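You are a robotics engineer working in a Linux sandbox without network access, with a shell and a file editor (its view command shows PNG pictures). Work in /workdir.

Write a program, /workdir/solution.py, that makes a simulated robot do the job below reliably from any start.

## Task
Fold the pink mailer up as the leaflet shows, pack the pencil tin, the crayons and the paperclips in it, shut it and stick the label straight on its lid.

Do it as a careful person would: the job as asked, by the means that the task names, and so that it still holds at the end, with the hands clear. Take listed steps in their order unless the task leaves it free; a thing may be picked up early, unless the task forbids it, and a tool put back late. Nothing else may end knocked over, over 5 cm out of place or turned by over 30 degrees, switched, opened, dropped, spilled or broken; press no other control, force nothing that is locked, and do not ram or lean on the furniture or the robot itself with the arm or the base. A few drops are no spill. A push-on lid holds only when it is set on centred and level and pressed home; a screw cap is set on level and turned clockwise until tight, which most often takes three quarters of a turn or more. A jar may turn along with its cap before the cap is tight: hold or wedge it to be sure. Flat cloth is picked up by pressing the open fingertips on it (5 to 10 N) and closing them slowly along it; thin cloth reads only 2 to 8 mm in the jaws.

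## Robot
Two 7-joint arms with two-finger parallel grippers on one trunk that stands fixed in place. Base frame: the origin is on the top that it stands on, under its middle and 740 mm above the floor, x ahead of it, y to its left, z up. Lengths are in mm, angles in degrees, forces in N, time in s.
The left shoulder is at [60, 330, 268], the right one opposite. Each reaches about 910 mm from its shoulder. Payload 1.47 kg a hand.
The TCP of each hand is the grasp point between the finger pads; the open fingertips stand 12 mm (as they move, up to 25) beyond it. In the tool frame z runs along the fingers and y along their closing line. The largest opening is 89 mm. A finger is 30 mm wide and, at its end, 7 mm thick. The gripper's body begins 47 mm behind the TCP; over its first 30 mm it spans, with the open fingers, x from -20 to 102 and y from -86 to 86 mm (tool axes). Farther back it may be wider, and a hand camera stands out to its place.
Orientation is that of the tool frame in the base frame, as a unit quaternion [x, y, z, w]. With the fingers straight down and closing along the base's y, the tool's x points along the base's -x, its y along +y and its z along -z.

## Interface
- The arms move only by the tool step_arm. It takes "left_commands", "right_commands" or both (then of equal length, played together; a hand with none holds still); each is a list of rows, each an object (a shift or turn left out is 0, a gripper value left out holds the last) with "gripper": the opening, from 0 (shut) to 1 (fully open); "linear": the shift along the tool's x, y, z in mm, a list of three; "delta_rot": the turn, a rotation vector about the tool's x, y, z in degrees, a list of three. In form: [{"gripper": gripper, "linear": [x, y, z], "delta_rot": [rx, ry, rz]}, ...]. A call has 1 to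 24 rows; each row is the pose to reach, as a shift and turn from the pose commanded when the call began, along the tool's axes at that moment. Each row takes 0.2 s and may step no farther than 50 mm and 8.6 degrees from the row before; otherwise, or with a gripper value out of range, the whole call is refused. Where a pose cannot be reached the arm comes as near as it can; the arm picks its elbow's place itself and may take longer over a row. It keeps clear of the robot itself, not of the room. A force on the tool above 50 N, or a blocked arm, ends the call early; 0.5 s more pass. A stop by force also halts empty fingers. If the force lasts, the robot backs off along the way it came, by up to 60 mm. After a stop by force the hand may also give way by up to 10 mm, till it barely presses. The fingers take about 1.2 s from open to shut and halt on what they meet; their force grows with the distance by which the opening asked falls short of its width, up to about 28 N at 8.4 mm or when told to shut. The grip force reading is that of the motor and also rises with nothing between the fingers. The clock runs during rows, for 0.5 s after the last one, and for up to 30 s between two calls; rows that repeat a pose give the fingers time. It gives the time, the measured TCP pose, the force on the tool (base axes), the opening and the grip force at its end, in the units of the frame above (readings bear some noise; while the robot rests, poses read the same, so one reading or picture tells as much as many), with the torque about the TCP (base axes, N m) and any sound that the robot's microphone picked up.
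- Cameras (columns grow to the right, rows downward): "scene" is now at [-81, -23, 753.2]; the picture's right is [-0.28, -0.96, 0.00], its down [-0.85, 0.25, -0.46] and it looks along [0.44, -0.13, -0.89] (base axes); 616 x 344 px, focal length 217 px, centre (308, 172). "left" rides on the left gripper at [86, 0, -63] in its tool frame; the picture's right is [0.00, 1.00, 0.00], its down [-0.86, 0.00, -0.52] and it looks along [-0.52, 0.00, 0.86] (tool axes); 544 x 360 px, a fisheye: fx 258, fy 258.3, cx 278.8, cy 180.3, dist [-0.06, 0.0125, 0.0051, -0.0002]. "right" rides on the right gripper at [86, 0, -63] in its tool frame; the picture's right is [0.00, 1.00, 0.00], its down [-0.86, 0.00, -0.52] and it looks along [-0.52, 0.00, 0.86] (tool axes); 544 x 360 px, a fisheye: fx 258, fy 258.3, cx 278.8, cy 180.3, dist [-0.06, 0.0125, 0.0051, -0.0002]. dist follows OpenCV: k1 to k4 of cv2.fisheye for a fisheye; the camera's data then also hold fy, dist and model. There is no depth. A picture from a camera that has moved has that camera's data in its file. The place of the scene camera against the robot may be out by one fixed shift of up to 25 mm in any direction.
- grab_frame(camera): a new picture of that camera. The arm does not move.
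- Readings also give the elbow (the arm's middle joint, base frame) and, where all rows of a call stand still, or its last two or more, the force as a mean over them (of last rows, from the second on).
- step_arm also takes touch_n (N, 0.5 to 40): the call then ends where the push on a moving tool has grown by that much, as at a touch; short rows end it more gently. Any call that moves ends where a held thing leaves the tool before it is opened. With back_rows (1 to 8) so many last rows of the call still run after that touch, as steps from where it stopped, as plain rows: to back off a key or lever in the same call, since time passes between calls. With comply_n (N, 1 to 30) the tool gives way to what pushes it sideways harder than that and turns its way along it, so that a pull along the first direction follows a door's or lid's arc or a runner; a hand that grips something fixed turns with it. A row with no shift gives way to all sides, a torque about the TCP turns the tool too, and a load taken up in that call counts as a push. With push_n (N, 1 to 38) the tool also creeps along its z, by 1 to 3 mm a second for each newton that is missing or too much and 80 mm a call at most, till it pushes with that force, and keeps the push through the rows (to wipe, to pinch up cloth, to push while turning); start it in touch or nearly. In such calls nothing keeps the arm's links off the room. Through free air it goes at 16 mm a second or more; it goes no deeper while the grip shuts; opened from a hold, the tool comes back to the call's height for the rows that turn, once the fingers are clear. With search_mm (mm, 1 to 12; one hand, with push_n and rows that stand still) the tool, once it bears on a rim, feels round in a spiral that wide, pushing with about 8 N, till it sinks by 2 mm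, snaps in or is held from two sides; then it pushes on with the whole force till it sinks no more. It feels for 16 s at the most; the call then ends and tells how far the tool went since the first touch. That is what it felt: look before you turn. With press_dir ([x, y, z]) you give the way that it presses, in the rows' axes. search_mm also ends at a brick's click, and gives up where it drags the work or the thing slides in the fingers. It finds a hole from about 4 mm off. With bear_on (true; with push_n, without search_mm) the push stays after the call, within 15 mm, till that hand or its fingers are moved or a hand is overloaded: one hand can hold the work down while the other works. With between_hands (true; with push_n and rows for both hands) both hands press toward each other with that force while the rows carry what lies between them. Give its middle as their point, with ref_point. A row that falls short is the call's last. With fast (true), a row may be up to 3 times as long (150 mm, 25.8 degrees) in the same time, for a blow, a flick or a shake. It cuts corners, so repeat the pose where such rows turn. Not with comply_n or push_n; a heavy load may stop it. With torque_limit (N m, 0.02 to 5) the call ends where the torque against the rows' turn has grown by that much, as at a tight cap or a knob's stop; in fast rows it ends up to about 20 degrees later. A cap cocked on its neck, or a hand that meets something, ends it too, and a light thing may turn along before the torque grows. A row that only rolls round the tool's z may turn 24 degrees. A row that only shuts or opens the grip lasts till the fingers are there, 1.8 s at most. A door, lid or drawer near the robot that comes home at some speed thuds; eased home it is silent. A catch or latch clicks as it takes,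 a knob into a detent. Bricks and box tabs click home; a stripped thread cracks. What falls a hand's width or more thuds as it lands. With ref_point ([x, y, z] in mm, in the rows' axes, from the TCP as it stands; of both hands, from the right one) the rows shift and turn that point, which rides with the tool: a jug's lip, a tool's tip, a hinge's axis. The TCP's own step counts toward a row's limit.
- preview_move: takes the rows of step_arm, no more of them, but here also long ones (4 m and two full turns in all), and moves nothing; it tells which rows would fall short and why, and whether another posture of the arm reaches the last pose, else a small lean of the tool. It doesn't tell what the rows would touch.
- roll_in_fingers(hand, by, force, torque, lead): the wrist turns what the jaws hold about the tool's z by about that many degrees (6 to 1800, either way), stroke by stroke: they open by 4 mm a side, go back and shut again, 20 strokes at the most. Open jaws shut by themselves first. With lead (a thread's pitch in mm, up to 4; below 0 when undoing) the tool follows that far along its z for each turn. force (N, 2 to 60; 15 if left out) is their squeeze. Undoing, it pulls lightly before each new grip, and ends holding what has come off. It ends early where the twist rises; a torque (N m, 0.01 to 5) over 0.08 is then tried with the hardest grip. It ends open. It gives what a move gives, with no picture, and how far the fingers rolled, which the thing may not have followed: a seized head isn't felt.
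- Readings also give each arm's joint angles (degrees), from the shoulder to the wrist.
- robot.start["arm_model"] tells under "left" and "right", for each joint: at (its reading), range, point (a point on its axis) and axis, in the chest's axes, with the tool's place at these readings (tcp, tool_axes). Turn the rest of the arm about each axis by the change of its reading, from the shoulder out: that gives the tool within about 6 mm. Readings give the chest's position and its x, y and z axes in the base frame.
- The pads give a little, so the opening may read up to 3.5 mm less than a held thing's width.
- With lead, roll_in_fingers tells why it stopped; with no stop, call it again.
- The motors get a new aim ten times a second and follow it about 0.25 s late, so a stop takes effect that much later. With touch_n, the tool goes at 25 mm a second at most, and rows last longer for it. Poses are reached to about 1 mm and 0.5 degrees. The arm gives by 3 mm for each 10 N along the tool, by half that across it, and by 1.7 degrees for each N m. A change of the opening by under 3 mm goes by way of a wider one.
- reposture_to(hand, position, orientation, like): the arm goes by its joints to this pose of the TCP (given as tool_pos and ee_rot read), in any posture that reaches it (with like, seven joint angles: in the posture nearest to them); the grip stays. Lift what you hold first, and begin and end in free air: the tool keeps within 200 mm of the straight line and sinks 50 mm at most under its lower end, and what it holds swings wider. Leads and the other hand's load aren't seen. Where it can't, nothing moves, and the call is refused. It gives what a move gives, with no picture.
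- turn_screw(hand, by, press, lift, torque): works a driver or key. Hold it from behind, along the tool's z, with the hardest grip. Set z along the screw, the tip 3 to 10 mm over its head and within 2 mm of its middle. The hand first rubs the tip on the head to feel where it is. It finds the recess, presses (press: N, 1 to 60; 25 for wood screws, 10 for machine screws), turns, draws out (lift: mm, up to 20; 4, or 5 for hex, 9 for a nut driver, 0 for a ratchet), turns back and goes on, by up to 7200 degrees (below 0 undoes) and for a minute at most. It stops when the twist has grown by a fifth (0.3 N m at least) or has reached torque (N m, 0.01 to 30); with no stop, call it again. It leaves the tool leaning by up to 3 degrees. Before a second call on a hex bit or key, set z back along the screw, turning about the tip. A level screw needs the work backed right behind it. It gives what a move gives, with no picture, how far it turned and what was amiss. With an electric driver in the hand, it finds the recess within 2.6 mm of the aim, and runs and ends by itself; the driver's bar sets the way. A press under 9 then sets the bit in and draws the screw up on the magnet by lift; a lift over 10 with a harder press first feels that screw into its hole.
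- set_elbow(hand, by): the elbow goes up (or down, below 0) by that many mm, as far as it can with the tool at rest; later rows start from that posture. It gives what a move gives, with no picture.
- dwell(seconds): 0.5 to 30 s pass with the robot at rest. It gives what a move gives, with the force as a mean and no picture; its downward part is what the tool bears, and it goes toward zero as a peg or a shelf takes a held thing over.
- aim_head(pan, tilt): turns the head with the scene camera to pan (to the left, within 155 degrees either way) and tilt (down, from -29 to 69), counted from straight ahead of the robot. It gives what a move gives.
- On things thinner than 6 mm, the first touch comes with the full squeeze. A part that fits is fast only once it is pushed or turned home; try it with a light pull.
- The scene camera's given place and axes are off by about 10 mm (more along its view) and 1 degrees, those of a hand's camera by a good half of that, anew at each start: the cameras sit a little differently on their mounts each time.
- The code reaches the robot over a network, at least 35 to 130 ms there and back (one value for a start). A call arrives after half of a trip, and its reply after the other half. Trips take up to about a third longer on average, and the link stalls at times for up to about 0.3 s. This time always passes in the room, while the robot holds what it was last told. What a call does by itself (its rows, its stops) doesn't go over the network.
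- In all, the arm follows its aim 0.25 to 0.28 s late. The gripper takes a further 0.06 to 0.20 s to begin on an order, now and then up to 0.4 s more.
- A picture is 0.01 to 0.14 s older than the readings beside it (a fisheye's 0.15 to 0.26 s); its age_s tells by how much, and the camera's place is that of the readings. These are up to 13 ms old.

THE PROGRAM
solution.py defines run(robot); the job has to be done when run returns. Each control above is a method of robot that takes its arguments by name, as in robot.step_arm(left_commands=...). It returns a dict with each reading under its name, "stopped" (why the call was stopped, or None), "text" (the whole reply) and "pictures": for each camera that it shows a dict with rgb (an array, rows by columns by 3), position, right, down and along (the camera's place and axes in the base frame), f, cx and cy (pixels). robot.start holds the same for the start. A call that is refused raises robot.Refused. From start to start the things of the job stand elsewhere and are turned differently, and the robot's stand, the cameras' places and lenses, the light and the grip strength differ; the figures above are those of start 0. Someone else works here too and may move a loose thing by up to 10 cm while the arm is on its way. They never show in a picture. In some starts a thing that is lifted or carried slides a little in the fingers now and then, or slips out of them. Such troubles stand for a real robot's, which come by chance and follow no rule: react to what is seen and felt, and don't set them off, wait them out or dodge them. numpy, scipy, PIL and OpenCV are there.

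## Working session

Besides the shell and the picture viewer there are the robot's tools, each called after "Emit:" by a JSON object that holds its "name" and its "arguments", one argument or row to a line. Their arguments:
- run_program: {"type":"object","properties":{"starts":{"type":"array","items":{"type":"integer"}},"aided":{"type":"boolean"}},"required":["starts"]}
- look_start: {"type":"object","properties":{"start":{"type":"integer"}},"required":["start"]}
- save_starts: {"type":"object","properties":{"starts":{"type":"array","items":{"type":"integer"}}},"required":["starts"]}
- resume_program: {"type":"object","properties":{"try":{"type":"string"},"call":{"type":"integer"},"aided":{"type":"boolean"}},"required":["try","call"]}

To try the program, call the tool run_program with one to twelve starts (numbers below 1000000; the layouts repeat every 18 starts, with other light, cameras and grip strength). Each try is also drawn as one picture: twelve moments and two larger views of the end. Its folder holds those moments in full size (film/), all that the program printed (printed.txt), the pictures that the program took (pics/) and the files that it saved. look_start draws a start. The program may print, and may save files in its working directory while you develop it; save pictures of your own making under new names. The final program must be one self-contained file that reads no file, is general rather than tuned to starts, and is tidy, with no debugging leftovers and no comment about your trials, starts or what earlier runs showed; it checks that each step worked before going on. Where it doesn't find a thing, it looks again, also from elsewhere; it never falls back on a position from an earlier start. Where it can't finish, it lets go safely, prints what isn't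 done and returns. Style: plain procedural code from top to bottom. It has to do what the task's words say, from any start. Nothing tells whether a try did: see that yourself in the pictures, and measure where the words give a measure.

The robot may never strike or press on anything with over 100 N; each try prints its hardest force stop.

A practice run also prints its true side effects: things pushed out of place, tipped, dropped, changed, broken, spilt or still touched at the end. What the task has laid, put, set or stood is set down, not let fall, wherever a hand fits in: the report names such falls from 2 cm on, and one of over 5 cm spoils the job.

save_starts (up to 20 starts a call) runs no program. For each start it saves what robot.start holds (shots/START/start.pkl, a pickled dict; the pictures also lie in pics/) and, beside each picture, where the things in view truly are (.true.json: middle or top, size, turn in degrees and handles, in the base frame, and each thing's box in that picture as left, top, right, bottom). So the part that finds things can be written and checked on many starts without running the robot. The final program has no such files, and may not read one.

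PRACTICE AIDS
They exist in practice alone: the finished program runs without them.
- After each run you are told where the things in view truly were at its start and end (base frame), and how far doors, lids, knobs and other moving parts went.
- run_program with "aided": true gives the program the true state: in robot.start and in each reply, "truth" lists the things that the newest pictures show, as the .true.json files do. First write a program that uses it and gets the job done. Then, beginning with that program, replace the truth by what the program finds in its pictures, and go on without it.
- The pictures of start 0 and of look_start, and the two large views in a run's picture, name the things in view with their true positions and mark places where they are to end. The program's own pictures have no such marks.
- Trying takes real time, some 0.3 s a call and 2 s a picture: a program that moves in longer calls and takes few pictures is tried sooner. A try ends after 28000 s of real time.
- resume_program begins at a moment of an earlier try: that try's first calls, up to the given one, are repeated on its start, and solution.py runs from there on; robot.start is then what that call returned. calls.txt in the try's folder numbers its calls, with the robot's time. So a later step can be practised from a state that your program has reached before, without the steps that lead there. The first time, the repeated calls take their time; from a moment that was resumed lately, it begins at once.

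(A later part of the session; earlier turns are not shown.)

```bash
cd /workdir && wc -l dev/core.py dev/see.py dev/job.py dev/dbg.py && cat dev/core.py
```

```text
  384 dev/core.py
  247 dev/see.py
  854 dev/job.py
   98 dev/dbg.py
 1583 total
"""Fold the pink mailer, pack it, shut it and label it.

Lengths are in mm, angles in degrees, forces in N. Poses are 4 x 4 matrices.
The mailer's own frame has its origin on the table under the middle of its floor,
u along its length, v toward its lid and z up.
"""
from types import SimpleNamespace

import cv2
import numpy as np
from scipy.ndimage import label as label_patches, map_coordinates
from scipy.optimize import least_squares
from scipy.spatial import ConvexHull
from scipy.spatial.transform import Rotation

HANDS = ('left', 'right')
OTHER = {'left': 'right', 'right': 'left'}
OPEN = 89.0
U, V, UP = np.eye(3)

st = SimpleNamespace()


class Failed(Exception):
    """A step did not work, and the job cannot go on."""


# ---------------------------------------------------------------- geometry

def sin(degrees):
    return np.sin(np.radians(degrees))


def cos(degrees):
    return np.cos(np.radians(degrees))


def unit(vector):
    vector = np.asarray(vector, float)
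    return vector / np.linalg.norm(vector)


def heading(vector):
    return np.degrees(np.arctan2(vector[1], vector[0]))


def wrap(angle, period=360):
    return (angle + period / 2) % period - period / 2


def pose(place=(0, 0, 0), axes=np.eye(3)):
    result = np.eye(4)
    result[:3, :3] = axes
    result[:3, 3] = place
    return result


def spin(vector):
    """Axes turned by a rotation vector."""
    return Rotation.from_rotvec(vector, degrees=True).as_matrix()


def spin_of(axes):
    return Rotation.from_matrix(axes).as_rotvec(degrees=True)


def turn_about(point, vector):
    axes = spin(vector)
    return pose(np.asarray(point, float) - axes @ point, axes)


def flat_pose(x, y, yaw, z=0.0):
    return pose((x, y, z), spin(UP * yaw))


def carry(frame, points):
    return np.asarray(points, float) @ frame[:3, :3].T + frame[:3, 3]


def tool_axes(along, camera):
    """Axes of a hand whose fingers point along one way, with its camera toward another."""
    z = unit(along)
    x = unit(camera - z * np.dot(camera, z))
    return np.column_stack([x, np.cross(z, x), z])


def tip_reach(opening):
    """How far the fingertips stand beyond the TCP: the fingers swing on links 55 mm long."""
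    return np.sqrt(55 ** 2 - (opening / 2 - 9) ** 2) - 30


def tips_at(point, axes, opening=0.0, finger=None):
    """The hand's pose and opening that put the middle of the fingertips at a point.

    With finger (a direction), the inner edge of the fingertip on that side goes there instead.
    """
    side = 0 if finger is None else np.sign(np.dot(finger, axes[:, 1]))
    return pose(point - axes @ [0, side * opening / 2, tip_reach(opening)], axes), opening


# ---------------------------------------------------------------- the arms' postures

def forward(hand, joints):
    """Tool places, tool axes, joint places and joint axes for an array of postures."""
    model = st.model[hand]
    axes = np.tile(np.eye(3), (len(joints), 1, 1))
    shift = np.tile(st.chest, (len(joints), 1))
    points, directions = [], []
    for i, (point, axis) in enumerate(zip(np.array(model['point']), map(unit, model['axis']))):
        points.append(axes @ point + shift)
        directions.append(axes @ axis)
        cross = np.cross(np.eye(3), axis)
        angle = (joints[:, i] - model['at'][i])[:, None, None]
        axes = axes @ (np.eye(3) + sin(angle) * cross + (1 - cos(angle)) * (cross @ cross))
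        shift = points[-1] - axes @ point
    return (axes @ model['tcp'] + shift, axes @ np.transpose(model['tool_axes']),
            np.stack(points, 1), np.stack(directions, 1))


def inverse(hand, target, seeds, rounds):
    """The postures near the seeds that reach a pose, and by how much each one misses it."""
    low, high = np.transpose(st.model[hand]['range'])
    joints = np.array(seeds, float)
    for _ in range(rounds):
        place, axes, points, directions = forward(hand, joints)
        twist = np.radians(spin_of(target[:3, :3] @ axes.transpose(0, 2, 1)))
        error = np.hstack([(target[:3, 3] - place) / 300, twist])
        rates = np.concatenate([np.cross(directions, place[:, None] - points) / 300, directions], 2)
        gram = rates.transpose(0, 2, 1) @ rates + 1e-3 * np.eye(6)
        step = np.degrees(rates @ np.linalg.solve(gram, error[..., None]))[..., 0]
        step /= np.maximum(1, abs(step).max(1, keepdims=True) / 20)
        joints = np.clip(joints + step, low + 3, high - 3)
    return joints, 300 * np.linalg.norm(error, axis=1)


def arm_balls(hand, joints):
    """Balls that fill an arm from its shoulder to its wrist: middles for each posture, and radii."""
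    _, axes, points, directions = forward(hand, joints)
    shoulder, upper, elbow, wrist, flange = (points[:, i] for i in (1, 2, 3, 4, 6))
    fore = directions[:, 4] * np.sign(np.sum(directions[:, 4] * (wrist - elbow), 1, keepdims=True))
    balls = [(shoulder + (upper - shoulder) * part, 65) for part in (0.35, 0.7)] + [(elbow, 70)]
    balls += [(wrist - fore * back, 50) for back in (240, 160, 80, 0)]
    balls += [(flange - axes[:, :, 2] * back, 48) for back in (95, 35)]
    return np.stack([ball[0] for ball in balls], 1), np.array([ball[1] for ball in balls])


def hand_balls(frames, opening):
    """Balls that fill a gripper with its camera and fingers: middles for each pose, and radii."""
    half, tip = opening / 2, tip_reach(min(opening, OPEN))
    balls = np.array([(0, 0, -120, 54), (90, 0, -80, 25)] + [
        (x, side * y, z, radius) for side in (1, -1) for x, y, z, radius in (
            (0, 18, -75, 38), (0, 30 + 0.8 * half, -55, 20), (0, half + 12, tip - 46, 19),
            (7, half + 6, tip - 24, 13), (-7, half + 6, tip - 24, 13), (8, half + 3, tip - 7, 9), (-8, half + 3, tip - 7, 9))])
    return np.array([carry(frame, balls[:, :3]) for frame in frames]), balls[:, 3]


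def limb_balls(hand, joints):
    """Both of these together, for the gripper's present opening."""
    arm = arm_balls(hand, joints)
    gripper = hand_balls([pose(*stop) for stop in zip(*forward(hand, joints)[:2])], width(hand))
    return np.concatenate([arm[0], gripper[0]], 1), np.concatenate([arm[1], gripper[1]])


def block_distance(points, block):
    """Distance of points from a block, given as its pose, half sizes and the radius that rounds it."""
    frame, half, radius = block
    beyond = abs((points - frame[:3, 3]) @ frame[:3, :3]) - half
    return np.linalg.norm(np.maximum(beyond, 0), axis=-1) + np.minimum(beyond.max(-1), 0) - radius


def robot_blocks():
    """The fixed parts of the robot: the arms' columns, and the camera's mast with its foot and head."""
    blocks = [(pose(st.chest * [1, 1, 0.5] + st.model[hand]['point'][0]), (0, 0, 134), 70) for hand in HANDS]
    return blocks + [(pose((-25, 0, 400)), (0, 0, 400), 24), (pose((-10, 0, 40)), (0, 0, 55), 55),
                     (pose((-60, 0, 750)), (0, 0, 0), 90)]


def room(balls, blocks, other=None):
    """For each set of balls, its least distance from some blocks and from the other arm."""
    middles, radii = balls
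    gaps = np.min([block_distance(middles, block) for block in blocks], axis=0)
    if other:
        others, sizes = limb_balls(other, posture(other)[None])
        gaps = np.minimum(gaps, (np.linalg.norm(middles[:, :, None] - others[0], axis=-1) - sizes).min(-1))
    return (gaps - radii).min(1)


def arm_room(hand, joints):
    """For each posture, the arm's least distance from the table, from what stands on it and from the rest of the robot."""
    middles, radii = arm_balls(hand, joints)
    table = pose(-100 * UP), (1000, 1000, 90), 0
    blocks = [table, *robot_blocks(), *st.blocks.values(), *mailer_blocks()]
    return room((middles[:, 2:], radii[2:]), blocks, OTHER[hand])


def hand_room(path, blocks):
    return min(room(hand_balls([target], opening), blocks)[0] for target, opening in path)


def rate_postures(hand, path, inertia=0.04):
    """Postures for the first pose of a path, best first, each with the least margin that it keeps along the path."""
    first = path[0][0]
    model = st.model[hand]
    low, high = np.transpose(model['range'])
    swing = model['axis'][0][2] * heading(first[:3, 3] - 247 * first[:3, 2] - model['point'][0])
    joints = np.array([[swing - elbow, -10, elbow, 125, roll, bend, twist]
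                       for elbow in (0, -35, 35, -70, 70)
                       for roll, bend in ((0, 60), (-80, 50), (80, 50), (-80, -40), (80, -40), (0, -30))
                       for twist in (-110, 0, 110)] + [posture(hand)])
    starts, margin = None, np.inf
    for target, _ in path:
        before = joints
        joints, miss = inverse(hand, target, joints, 30 if starts is None else 12)
        if starts is None:
            starts = before = joints
        margin = np.minimum.reduce([
            np.broadcast_to(margin, miss.shape), 60 - 30 * miss, 130 - abs(joints - before).max(1),
            2 * np.minimum(joints - low, high - joints).min(1) - 6, 2 * abs(joints[:, 5]) + 5,
            arm_room(hand, joints) + 15])
    margin = np.minimum(margin, 45) - (starts[:, 5] < 0) * np.interp(abs(starts[:, 4]), (60, 120), (8, 20))
    cost = (0.15 * abs(starts[:, 2]) + 0.2 * np.maximum(abs(starts[:, 1]) - 40, 0)
            + inertia * abs(starts - posture(hand)).max(1) - margin)
    order = np.argsort(cost)
    return starts[order], margin[order]


# ---------------------------------------------------------------- moving

def note(reply):
    """Keep the readings of a reply. A stop sets both hands' aims back to where they are."""
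    st.reading = reply
    st.clicks += reply.get('heard', '').count('click')
    if reply['stopped']:
        st.aim = {hand: tool_pose(hand) for hand in HANDS}
    return reply


def tool_pose(hand):
    return pose(st.reading[hand + '_tool_pos'], Rotation.from_quat(st.reading[hand + '_ee_rot']).as_matrix())


def posture(hand):
    return np.array(st.reading[hand + '_joint angles'])


def width(hand):
    return st.reading[hand + '_width']


def force(hand):
    return np.array(st.reading.get(hand + '_mean force', st.reading[hand + '_contact_force']))


def move(hand, path, step=40.0, rest=0, **options):
    """Take a hand along a path of (pose, opening) in steps of at most so many mm; tell whether it stopped early.

    The last pose is held for rest more rows, which gives a mean force.
    """
    rows, last = [], st.aim[hand]
    for target, opening in path:
        shift = target[:3, 3] - last[:3, 3]
        twist = spin_of(last[:3, :3].T @ target[:3, :3])
        count = int(max(np.linalg.norm(shift) / step, np.linalg.norm(twist) / 8)) + 1
        rows += [(pose(last[:3, 3] + shift * part, last[:3, :3] @ spin(twist * part)), opening)
                 for part in np.arange(1, count + 1) / count]
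        last = target
    rows += rows[-1:] * rest
    while rows:
        count = len(rows) if len(rows) <= 24 else min(24, len(rows) - rest - 1)
        origin = np.linalg.inv(st.aim[hand])
        commands = [{'linear': (origin @ target)[:3, 3].tolist(),
                     'delta_rot': spin_of((origin @ target)[:3, :3]).tolist(),
                     'gripper': float(np.clip(opening / OPEN, 0, 1))} for target, opening in rows[:count]]
        reply = note(st.robot.step_arm(**{hand + '_commands': commands}, **options))
        st.opening[hand] = rows[count - 1][1]
        if reply['stopped']:
            if 'held thing' not in reply['stopped']:
                return True
            gaps = [np.linalg.norm((target - st.aim[hand])[:3] * [50, 50, 50, 1]) for target, _ in rows[:count]]
            count = int(np.argmin(gaps))
        elif any(key.startswith(hand + ' hand out of reach') for key in reply):
            st.aim[hand] = tool_pose(hand)
            return True
        else:
            st.aim[hand] = rows[count - 1][0]
        rows = rows[count:]
    return False


def settle(hand):
    """In free air, take the hand's measured pose for its aim if the two have come apart."""
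    gap = np.linalg.inv(st.aim[hand]) @ tool_pose(hand)
    if np.linalg.norm(gap[:3, 3]) > 1 or np.linalg.norm(spin_of(gap[:3, :3])) > 0.5:
        st.aim[hand] = tool_pose(hand)


def shift(hand, by, opening=None, **options):
    opening = st.opening[hand] if opening is None else opening
    return move(hand, [(pose(by) @ st.aim[hand], opening)], **options)


def grip(hand, opening):
    shift(hand, (0, 0, 0), opening)
    return width(hand)


def wait(seconds):
    note(st.robot.dwell(seconds=seconds))


def reposture(hand, joints, target=None, halvings=2):
    """Go by the joints to a posture, by halves where the tool would swing wide; tell whether the arm got there."""
    track = np.linspace(posture(hand), joints, 13)
    places, axes = forward(hand, track)[:2]
    swing = np.linalg.norm(places - np.linspace(places[0], places[-1], 13), axis=1).max()
    sink = places[[0, -1], 2].min() - places[:, 2].min()
    if halvings and (swing > 160 or sink > 35):
        return reposture(hand, track[6], None, halvings - 1) and reposture(hand, joints, target, halvings - 1)
    if target is None:
        target = pose(places[-1], axes[-1])
    try:
        reply = note(st.robot.reposture_to(
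            hand=hand, position=target[:3, 3].tolist(), like=joints.tolist(),
            orientation=Rotation.from_matrix(target[:3, :3]).as_quat().tolist()))
    except st.robot.Refused:
        way = [pose(*stop) for stop in zip(places[1:-1], axes[1:-1])] + [target]
        return not move(hand, [(stop, st.opening[hand]) for stop in way])
    if not reply['stopped']:
        st.aim[hand] = target
        settle(hand)
    return not reply['stopped']


def routes(hand, goal, load):
    """Ways from the arm's posture to another, as the postures passed on the way, the best one first."""
    now = posture(hand)

    def raised(joints, by):
        place, axes = forward(hand, joints[None])[:2]
        return inverse(hand, pose(place[0] + by * UP, axes[0]), joints[None], 12)[0][0]

    def upright(joints):
        return np.array([joints[0] + joints[2], -20, 0, 105, joints[4] / 2, 80, joints[6]])

    ways = [[]] + [[raised((now + goal) / 2, by)] for by in (80, 180)]
    ways += [[raised(now, up), raised(goal, down)] for up, down in ((100, 100), (60, 200), (200, 60), (220, 220))]
    ways += [[upright((now + goal) / 2)], [raised(now, 150), upright((now + goal) / 2), raised(goal, 150)]]
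    costs = []
    for way in ways:
        stops = [now, *way, goal]
        track = np.vstack([np.linspace(a, b, 16) for a, b in zip(stops, stops[1:])])
        places, axes = forward(hand, track)[:2]
        blocks = [*robot_blocks(), *st.blocks.values(), *mailer_blocks()]
        gaps = np.minimum.reduce([
            arm_room(hand, track), room(hand_balls(map(pose, places, axes), width(hand)), blocks, OTHER[hand]),
            room(((places + axes[:, :, 2] * 20)[:, None], load), blocks, OTHER[hand]), places[:, 2] - load - 20])
        from_ends = [gaps[end] + 0.5 * abs(track - track[end]).max(1) for end in (0, -1)]
        lack = np.minimum(np.minimum(*from_ends), 35) - gaps
        costs.append(max(lack.max(), 5) + 2 * len(way))
    return [ways[i] for i in np.argsort(costs)]


def travel(hand, path, load=20.0):
    """Bring a hand through free air to the start of a path, in a posture that suits the whole path."""
    target, opening = path[0]
    if abs(opening - st.opening[hand]) > 1:
        grip(hand, opening)
    if len(path) == 1 and np.allclose(target[:3] * [30, 30, 30, 1], st.aim[hand][:3] * [30, 30, 30, 1], atol=4):
        return
    postures, margins = rate_postures(hand, path, load / 500)
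    if margins[0] < -25:
        raise Failed(f'the {hand} hand cannot reach its work')
    for attempt in range(6):
        way = routes(hand, postures[0], load)[attempt]
        if all(reposture(hand, joints) for joints in way) and reposture(hand, postures[0], target):
            return
    raise Failed(f'the {hand} arm found no way to its work')


def park(hand, swing=6):
    """Bring a hand, shut, high in front of its own shoulder, where its camera sees that half of the table."""
    shoulder = np.array(st.model[hand]['point'][0])
    outward = spin(UP * swing * np.sign(shoulder[1])) @ U
    travel(hand, [(pose(shoulder + 340 * (outward + UP), tool_axes(-UP, outward)), 0)])
```

```bash
cd /workdir && cat dev/see.py
```

```text
# ---------------------------------------------------------------- shapes

def slab(u0, u1, v0, v1, z=0.0):
    return np.array([(u0, v0, z), (u1, v0, z), (u1, v1, z), (u0, v1, z)], float)


def cuboid(length, breadth, height, v=0.0):
    foot, top = (slab(-length / 2, length / 2, v - breadth / 2, v + breadth / 2, z) for z in (0, height))
    return [top] + [np.array([foot[i - 1], foot[i], top[i], top[i - 1]]) for i in range(4)]


GOODS = {'crayons': ('yellow', (95, 48, 17)), 'paperclips': ('blue', (75, 48, 16)), 'pencil tin': ('green', (125, 50, 16))}
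FEEDER = {'white': [slab(-50, 50, -50, 50, 75)], 'dark': cuboid(119, 108, 73.5, 37)}


def mailer_panels(folds):
    """Each panel's pose and its outline in the flat blank, for given angles of the creases."""
    def across(v, name):
        return turn_about((0, v, 1.5), np.sign(v) * folds.get(name, 0) * U)

    def along(u, name):
        return turn_about((side * u, 0, 1.5), -side * folds.get((name, side), 0) * V)

    front, back = across(-64, 'front'), across(64, 'back')
    lid = back @ across(139, 'lid')
    ear = np.array([(104.5, 68), (165, 68), (165, 122), (140, 137), (104.5, 137)])
    wing = [(97, 142), (120, 148), (141, 166), (156, 184), (163.5, 202), (163.5, 236), (97, 259)]
    tuck = np.array([(-93, 264), (93, 264), (93, 320), (82, 333.5), (-82, 333.5), (-93, 320)])
    panels = [(pose(), slab(-108, 108, -64, 64)), (front, slab(-104.5, 104.5, -139, -64)),
              (back, slab(-104.5, 104.5, 64, 139)), (lid, slab(-97, 97, 139, 264)),
              (lid @ across(264, 'tuck'), tuck)]
    for side in (1, -1):
        outer = along(108, 'outer')
        ridge = outer @ along(183, 'ridge')
        panels += [(frame, np.array(outline)[:, :2] * (side, 1)) for frame, outline in (
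            (front @ along(104.5, 'ears'), ear * (1, -1)), (back @ along(104.5, 'ears'), ear),
            (lid @ along(97, 'wing'), wing), (outer, slab(108, 183, -66, 66)), (ridge, slab(183, 190, -64, 64)),
            (ridge @ along(190, 'inner'), slab(190, 265.5, -60, 60)))]
    return [(frame, np.insert(outline[:, :2], 2, 1.5, axis=1)) for frame, outline in panels]


def mailer_faces(folds):
    return [carry(frame, outline) for frame, outline in mailer_panels(folds)]


def mailer_blocks():
    return [(st.mailer @ frame @ pose((outline.max(0) + outline.min(0)) / 2), np.ptp(outline, axis=0) / 2, 2)
            for frame, outline in mailer_panels(st.folds) if carry(frame, outline)[:, 2].max() > 10]


# ---------------------------------------------------------------- seeing

def robot_balls():
    """Balls that fill the whole robot as it stands, as rows of middle and radius."""
    balls = [(-25, 0, z, 28) for z in range(60, 700, 25)] + [(-10, 0, 50, 62)]
    for hand in HANDS:
        middles, radii = limb_balls(hand, posture(hand)[None])
        balls += list(np.column_stack([middles[0], radii + 3]))
        balls += [(*st.model[hand]['point'][0][:2], z, 62) for z in range(30, 300, 60)]
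    return np.array(balls)


def take_picture(camera):
    """A new picture, as how much each pixel looks like each of the job's colours, with the camera's data."""
    shot = st.robot.grab_frame(camera=camera)['pictures'][camera]
    rgb = cv2.GaussianBlur(shot['rgb'].astype(np.float32), (0, 0), 0.6)
    plain = (np.ptp(rgb, axis=2) < 0.22 * rgb.max(2)) & (rgb.min(2) > 0.45 * np.percentile(rgb, 90))
    if camera not in st.casts:
        unclipped = rgb[plain & (rgb.max(2) < 0.93 * np.percentile(rgb, 99))]
        st.casts[camera] = np.median(unclipped / unclipped[:, 1:2], axis=0)
    rgb /= st.casts[camera] * (np.median(rgb[plain, 1]) if plain.mean() > 0.03 else np.percentile(rgb, 90))
    red, blue = (np.log((rgb[..., i] + 0.05) / (rgb[..., 1] + 0.05)) for i in (0, 2))
    rosy = red[(red > 0.06) & (blue > 0) & (rgb.max(2) > 0.4)]
    looks = {'pink': np.minimum(red / np.clip(np.median(np.append(rosy, 0.3)), 0.1, 0.3), (blue + 0.2) / 0.26),
             'green': np.minimum(-red, -blue) / 0.3,
             'yellow': np.minimum(-blue / 0.9, (-blue - 2 * red - 0.1) / 0.3),
             'blue': np.minimum(-red / 0.25, blue / 0.35),
             'dark': np.minimum((0.78 - rgb.max(2)) / 0.35, 1.7 - (red - blue) / 0.2),
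             'white': np.minimum((rgb.min(2) - 0.35) / 0.55, 2 - np.hypot(red, blue) / 0.11)}
    return SimpleNamespace(
        camera=camera, looks={colour: np.clip(look, 0, 1) for colour, look in looks.items()}, rgb=rgb,
        frame=pose(shot['position'], tool_axes(shot['along'], np.array(shot['right']))),
        focal=np.array([shot['f'], shot.get('fy', shot['f'])]), centre=np.array([shot['cx'], shot['cy']]),
        bend=shot.get('dist'), robot=robot_balls())


def project(view, points, mount=None):
    """Pixels of points in the base frame; the mount corrects the camera's given pose."""
    mount = st.mounts[view.camera] if mount is None else mount
    local = carry(np.linalg.inv(view.frame @ pose(mount[:3], spin(mount[3:]))), points)
    if view.bend is None:
        return local[..., :2] / np.maximum(local[..., 2:], 1) * view.focal + view.centre
    radius = np.linalg.norm(local[..., :2], axis=-1, keepdims=True) + 1e-9
    angle = np.arctan2(radius, local[..., 2:])
    angle = angle * np.polyval([*view.bend[::-1], 1], np.minimum(angle, 1.5) ** 2)
    return local[..., :2] / radius * angle * view.focal + view.centre


def sample(view, colour, pixels):
    """How much the picture looks like a colour at these pixels; not a number outside the picture."""
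    values = map_coordinates(view.looks[colour], np.moveaxis(pixels, -1, 0)[::-1], order=1, cval=np.nan)
    if view.bend is not None:
        values[np.linalg.norm((pixels - view.centre) / view.focal, axis=-1) > 1.04] = np.nan
    return values


def hidden(view, points):
    """Which points the robot's own parts hide from a camera."""
    eye = view.frame[:3, 3]
    far = np.linalg.norm(points - eye, axis=-1)
    result = np.zeros(far.shape, bool)
    for *middle, radius in view.robot:
        tangent = np.sum((middle - eye) ** 2) - radius ** 2
        if tangent > 300:
            depth = (points - eye) @ (middle - eye) / far
            result |= (depth > np.sqrt(tangent)) & (depth < far)
    return result


def silhouette(view, faces):
    cover = np.zeros(view.looks['pink'].shape, np.uint8)
    for face in faces:
        rim = np.linspace(face, np.roll(face, -1, axis=0), 10, endpoint=False, axis=1).reshape(-1, 3)
        cv2.fillPoly(cover, [np.int32(np.clip(project(view, rim), -3000, 3000) * 16)], 1, shift=4)
    return cover


def outline_marks(view, faces):
    """Marks on the silhouette of some faces: weights on all the corners, pixels, and outward steps in the picture.

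    A step is one pixel, or about a millimetre where the camera is close.
    """
    corners = np.vstack(faces)
    weights = np.split(np.eye(len(corners)), np.cumsum([len(face) for face in faces])[:-1])
    marks, ways = [], []
    for face in weights:
        for a, b in zip(face, np.roll(face, -1, axis=0)):
            count = int(np.linalg.norm((b - a) @ corners) / 5)
            marks += list(np.linspace(a, b, count + 2)[1:-1])
            ways += [unit((b - a) @ corners)] * count
    points = marks @ corners
    pixels = project(view, points)
    steps = (project(view, points + ways) - pixels)[:, ::-1] * (1, -1)
    size = np.maximum(1, 300 / np.linalg.norm(points - view.frame[:3, 3], axis=1))
    steps *= (size / (np.linalg.norm(steps, axis=1) + 1e-9))[:, None]
    cover = np.float32(silhouette(view, faces))
    outward = sum(-np.sign(far) * map_coordinates(cover, (pixels + far * steps).T[::-1], order=0, mode='nearest')
                  for far in (-4, -2, 2, 4)) / 2
    keep = (abs(outward) == 1) & (size < 4) & ~hidden(view, points)
    return np.array(marks)[keep], pixels[keep], steps[keep] * outward[keep, None]


def find_edges(view, colour, faces, reach):
    """Where the colour really ends, within some steps of each mark on the silhouette."""
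    marks, pixels, steps = outline_marks(view, faces)
    counts = np.arange(-reach - 3, reach + 3.1, 0.5)
    profiles = sample(view, colour, pixels[:, None] + counts[:, None] * steps[:, None])
    seen = ~np.isnan(profiles).any(1)
    windows = np.lib.stride_tricks.sliding_window_view(np.nan_to_num(profiles), 13, axis=1)
    drops = windows[..., :6].mean(2) - windows[..., 7:].mean(2)
    best = np.argmax(drops - 0.2 * abs(counts[6:-6]) / reach, axis=1)
    window = windows[np.arange(len(best)), best]
    inside, outside = window[:, :3].max(1), window[:, -3:].min(1)
    found = seen & (inside - outside > 0.45)
    share = np.clip((window[found] - outside[found, None]) / (inside - outside)[found, None], 0, 1)
    offsets = counts[best[found] + 6] + (share.sum(1) - 6.5) / 2
    return SimpleNamespace(view=view, colour=colour, marks=marks[found], seen=seen.sum(),
                           pixels=pixels[found] + offsets[:, None] * steps[found],
                           normals=steps[found] / np.sum(steps[found] ** 2, axis=1, keepdims=True))


def fit_outline(views, model, guess, spread, reaches=(14, 8, 4, 3), calibrate=False):
    """Adjust a model's numbers till its faces, listed by colour, match the pictures, and the cameras' mounts if asked.

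    Gives the numbers and the share of the silhouette in view that was found where the model has it.
    """
    count = len(guess)
    cameras = sorted({view.camera for view in views}) if calibrate else []
    numbers = np.concatenate([guess] + [st.mounts[camera] for camera in cameras])
    prior = np.concatenate([guess, np.zeros(6 * len(cameras))])
    spread = np.concatenate([spread] + [np.repeat((15, 1) if camera == 'scene' else (5, 0.5), 3) for camera in cameras])

    def misses(numbers):
        mounts = dict(st.mounts, **dict(zip(cameras, numbers[count:].reshape(-1, 6))))
        corners = {colour: np.vstack(faces) for colour, faces in model(numbers[:count]).items()}
        return np.concatenate([
            np.sum((project(edge.view, edge.marks @ corners[edge.colour], mounts[edge.view.camera]) - edge.pixels)
                   * edge.normals, axis=1) for edge in edges])

    def costs(numbers):
        miss = misses(numbers) / softness
        return np.concatenate([np.sign(miss) * np.sqrt(np.log1p(miss ** 2)) * softness, 2 * (numbers - prior) / spread])

    for reach in reaches:
        edges = [find_edges(view, *part, reach) for part in model(numbers[:count]).items() for view in views]
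        softness = reach / 4
        numbers = least_squares(costs, numbers, x_scale=spread, max_nfev=12).x
        st.mounts.update(zip(cameras, numbers[count:].reshape(-1, 6)))
    return numbers[:count], np.sum(abs(misses(numbers)) < 1.5) / max(sum(edge.seen for edge in edges), 20)


def top_view(views, colour, height, cell):
    """A map of a colour on a level plane round the robot, how many pictures show each cell, and the cells' places."""
    places = np.insert(np.moveaxis(np.mgrid[-250:750:cell, -900:900:cell], 0, -1) * 1.0, 2, height, axis=-1)
    layers = np.array([np.where(hidden(view, places), np.nan, sample(view, colour, project(view, places))) for view in views])
    shown = np.sum(~np.isnan(layers), axis=0)
    return np.float32(np.nansum(layers, axis=0) / np.maximum(shown, 1)), shown, places


def search(views, parts, height, cell):
    """The pose on a level plane where a pattern of (colour, faces, weight) fits best, as x, y and yaw."""
    maps = {}
    for colour in {part[0] for part in parts}:
        look, shown, places = top_view(views, colour, height, cell)
        maps[colour] = np.where(shown, look, np.float32(0.35))
    half = int(max(np.linalg.norm(np.vstack(faces)[:, :2], axis=1).max() for _, faces, _ in parts) / cell) + 2
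    best = -np.inf, None
    for yaw in range(0, 360, 4):
        scores = -np.float32(table_room(places) < 0)
        for colour, faces, weight in parts:
            pattern = np.zeros((2 * half + 1, 2 * half + 1), np.float32)
            for face in faces:
                cv2.fillPoly(pattern, [np.int32((carry(flat_pose(0, 0, yaw), face)[:, 1::-1] / cell + half) * 16)], 1, shift=4)
            scores += cv2.filter2D(maps[colour], -1, pattern * weight / pattern.sum(), borderType=cv2.BORDER_CONSTANT)
        cell_at = np.unravel_index(np.argmax(scores), scores.shape)
        if scores[cell_at] > best[0]:
            best = scores[cell_at], np.array([*places[cell_at][:2], yaw], float)
    return best[1]


def lying(shape):
    """The model of a rigid thing on the table, whose numbers are its x, y and yaw."""
    return lambda numbers: {colour: [carry(flat_pose(*numbers), face) for face in faces] for colour, faces in shape.items()}


def find_table(views):
    """The edges of the white top that the robot stands on, as rows of outward normal and offset."""
    look, _, places = top_view(views, 'white', 0, 4)
    patches, _ = label_patches(cv2.morphologyEx(np.uint8(look > 0.5), cv2.MORPH_OPEN, np.ones((11, 11), np.uint8)))
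    near = np.unique(patches[np.linalg.norm(places, axis=-1) < 350])
    return ConvexHull(places[np.isin(patches, near[near > 0]), :2]).equations


def table_room(points):
    """How far points lie inside the table's edges."""
    return -(np.asarray(points)[..., :2] @ st.table[:, :2].T + st.table[:, 2]).max(-1)
```

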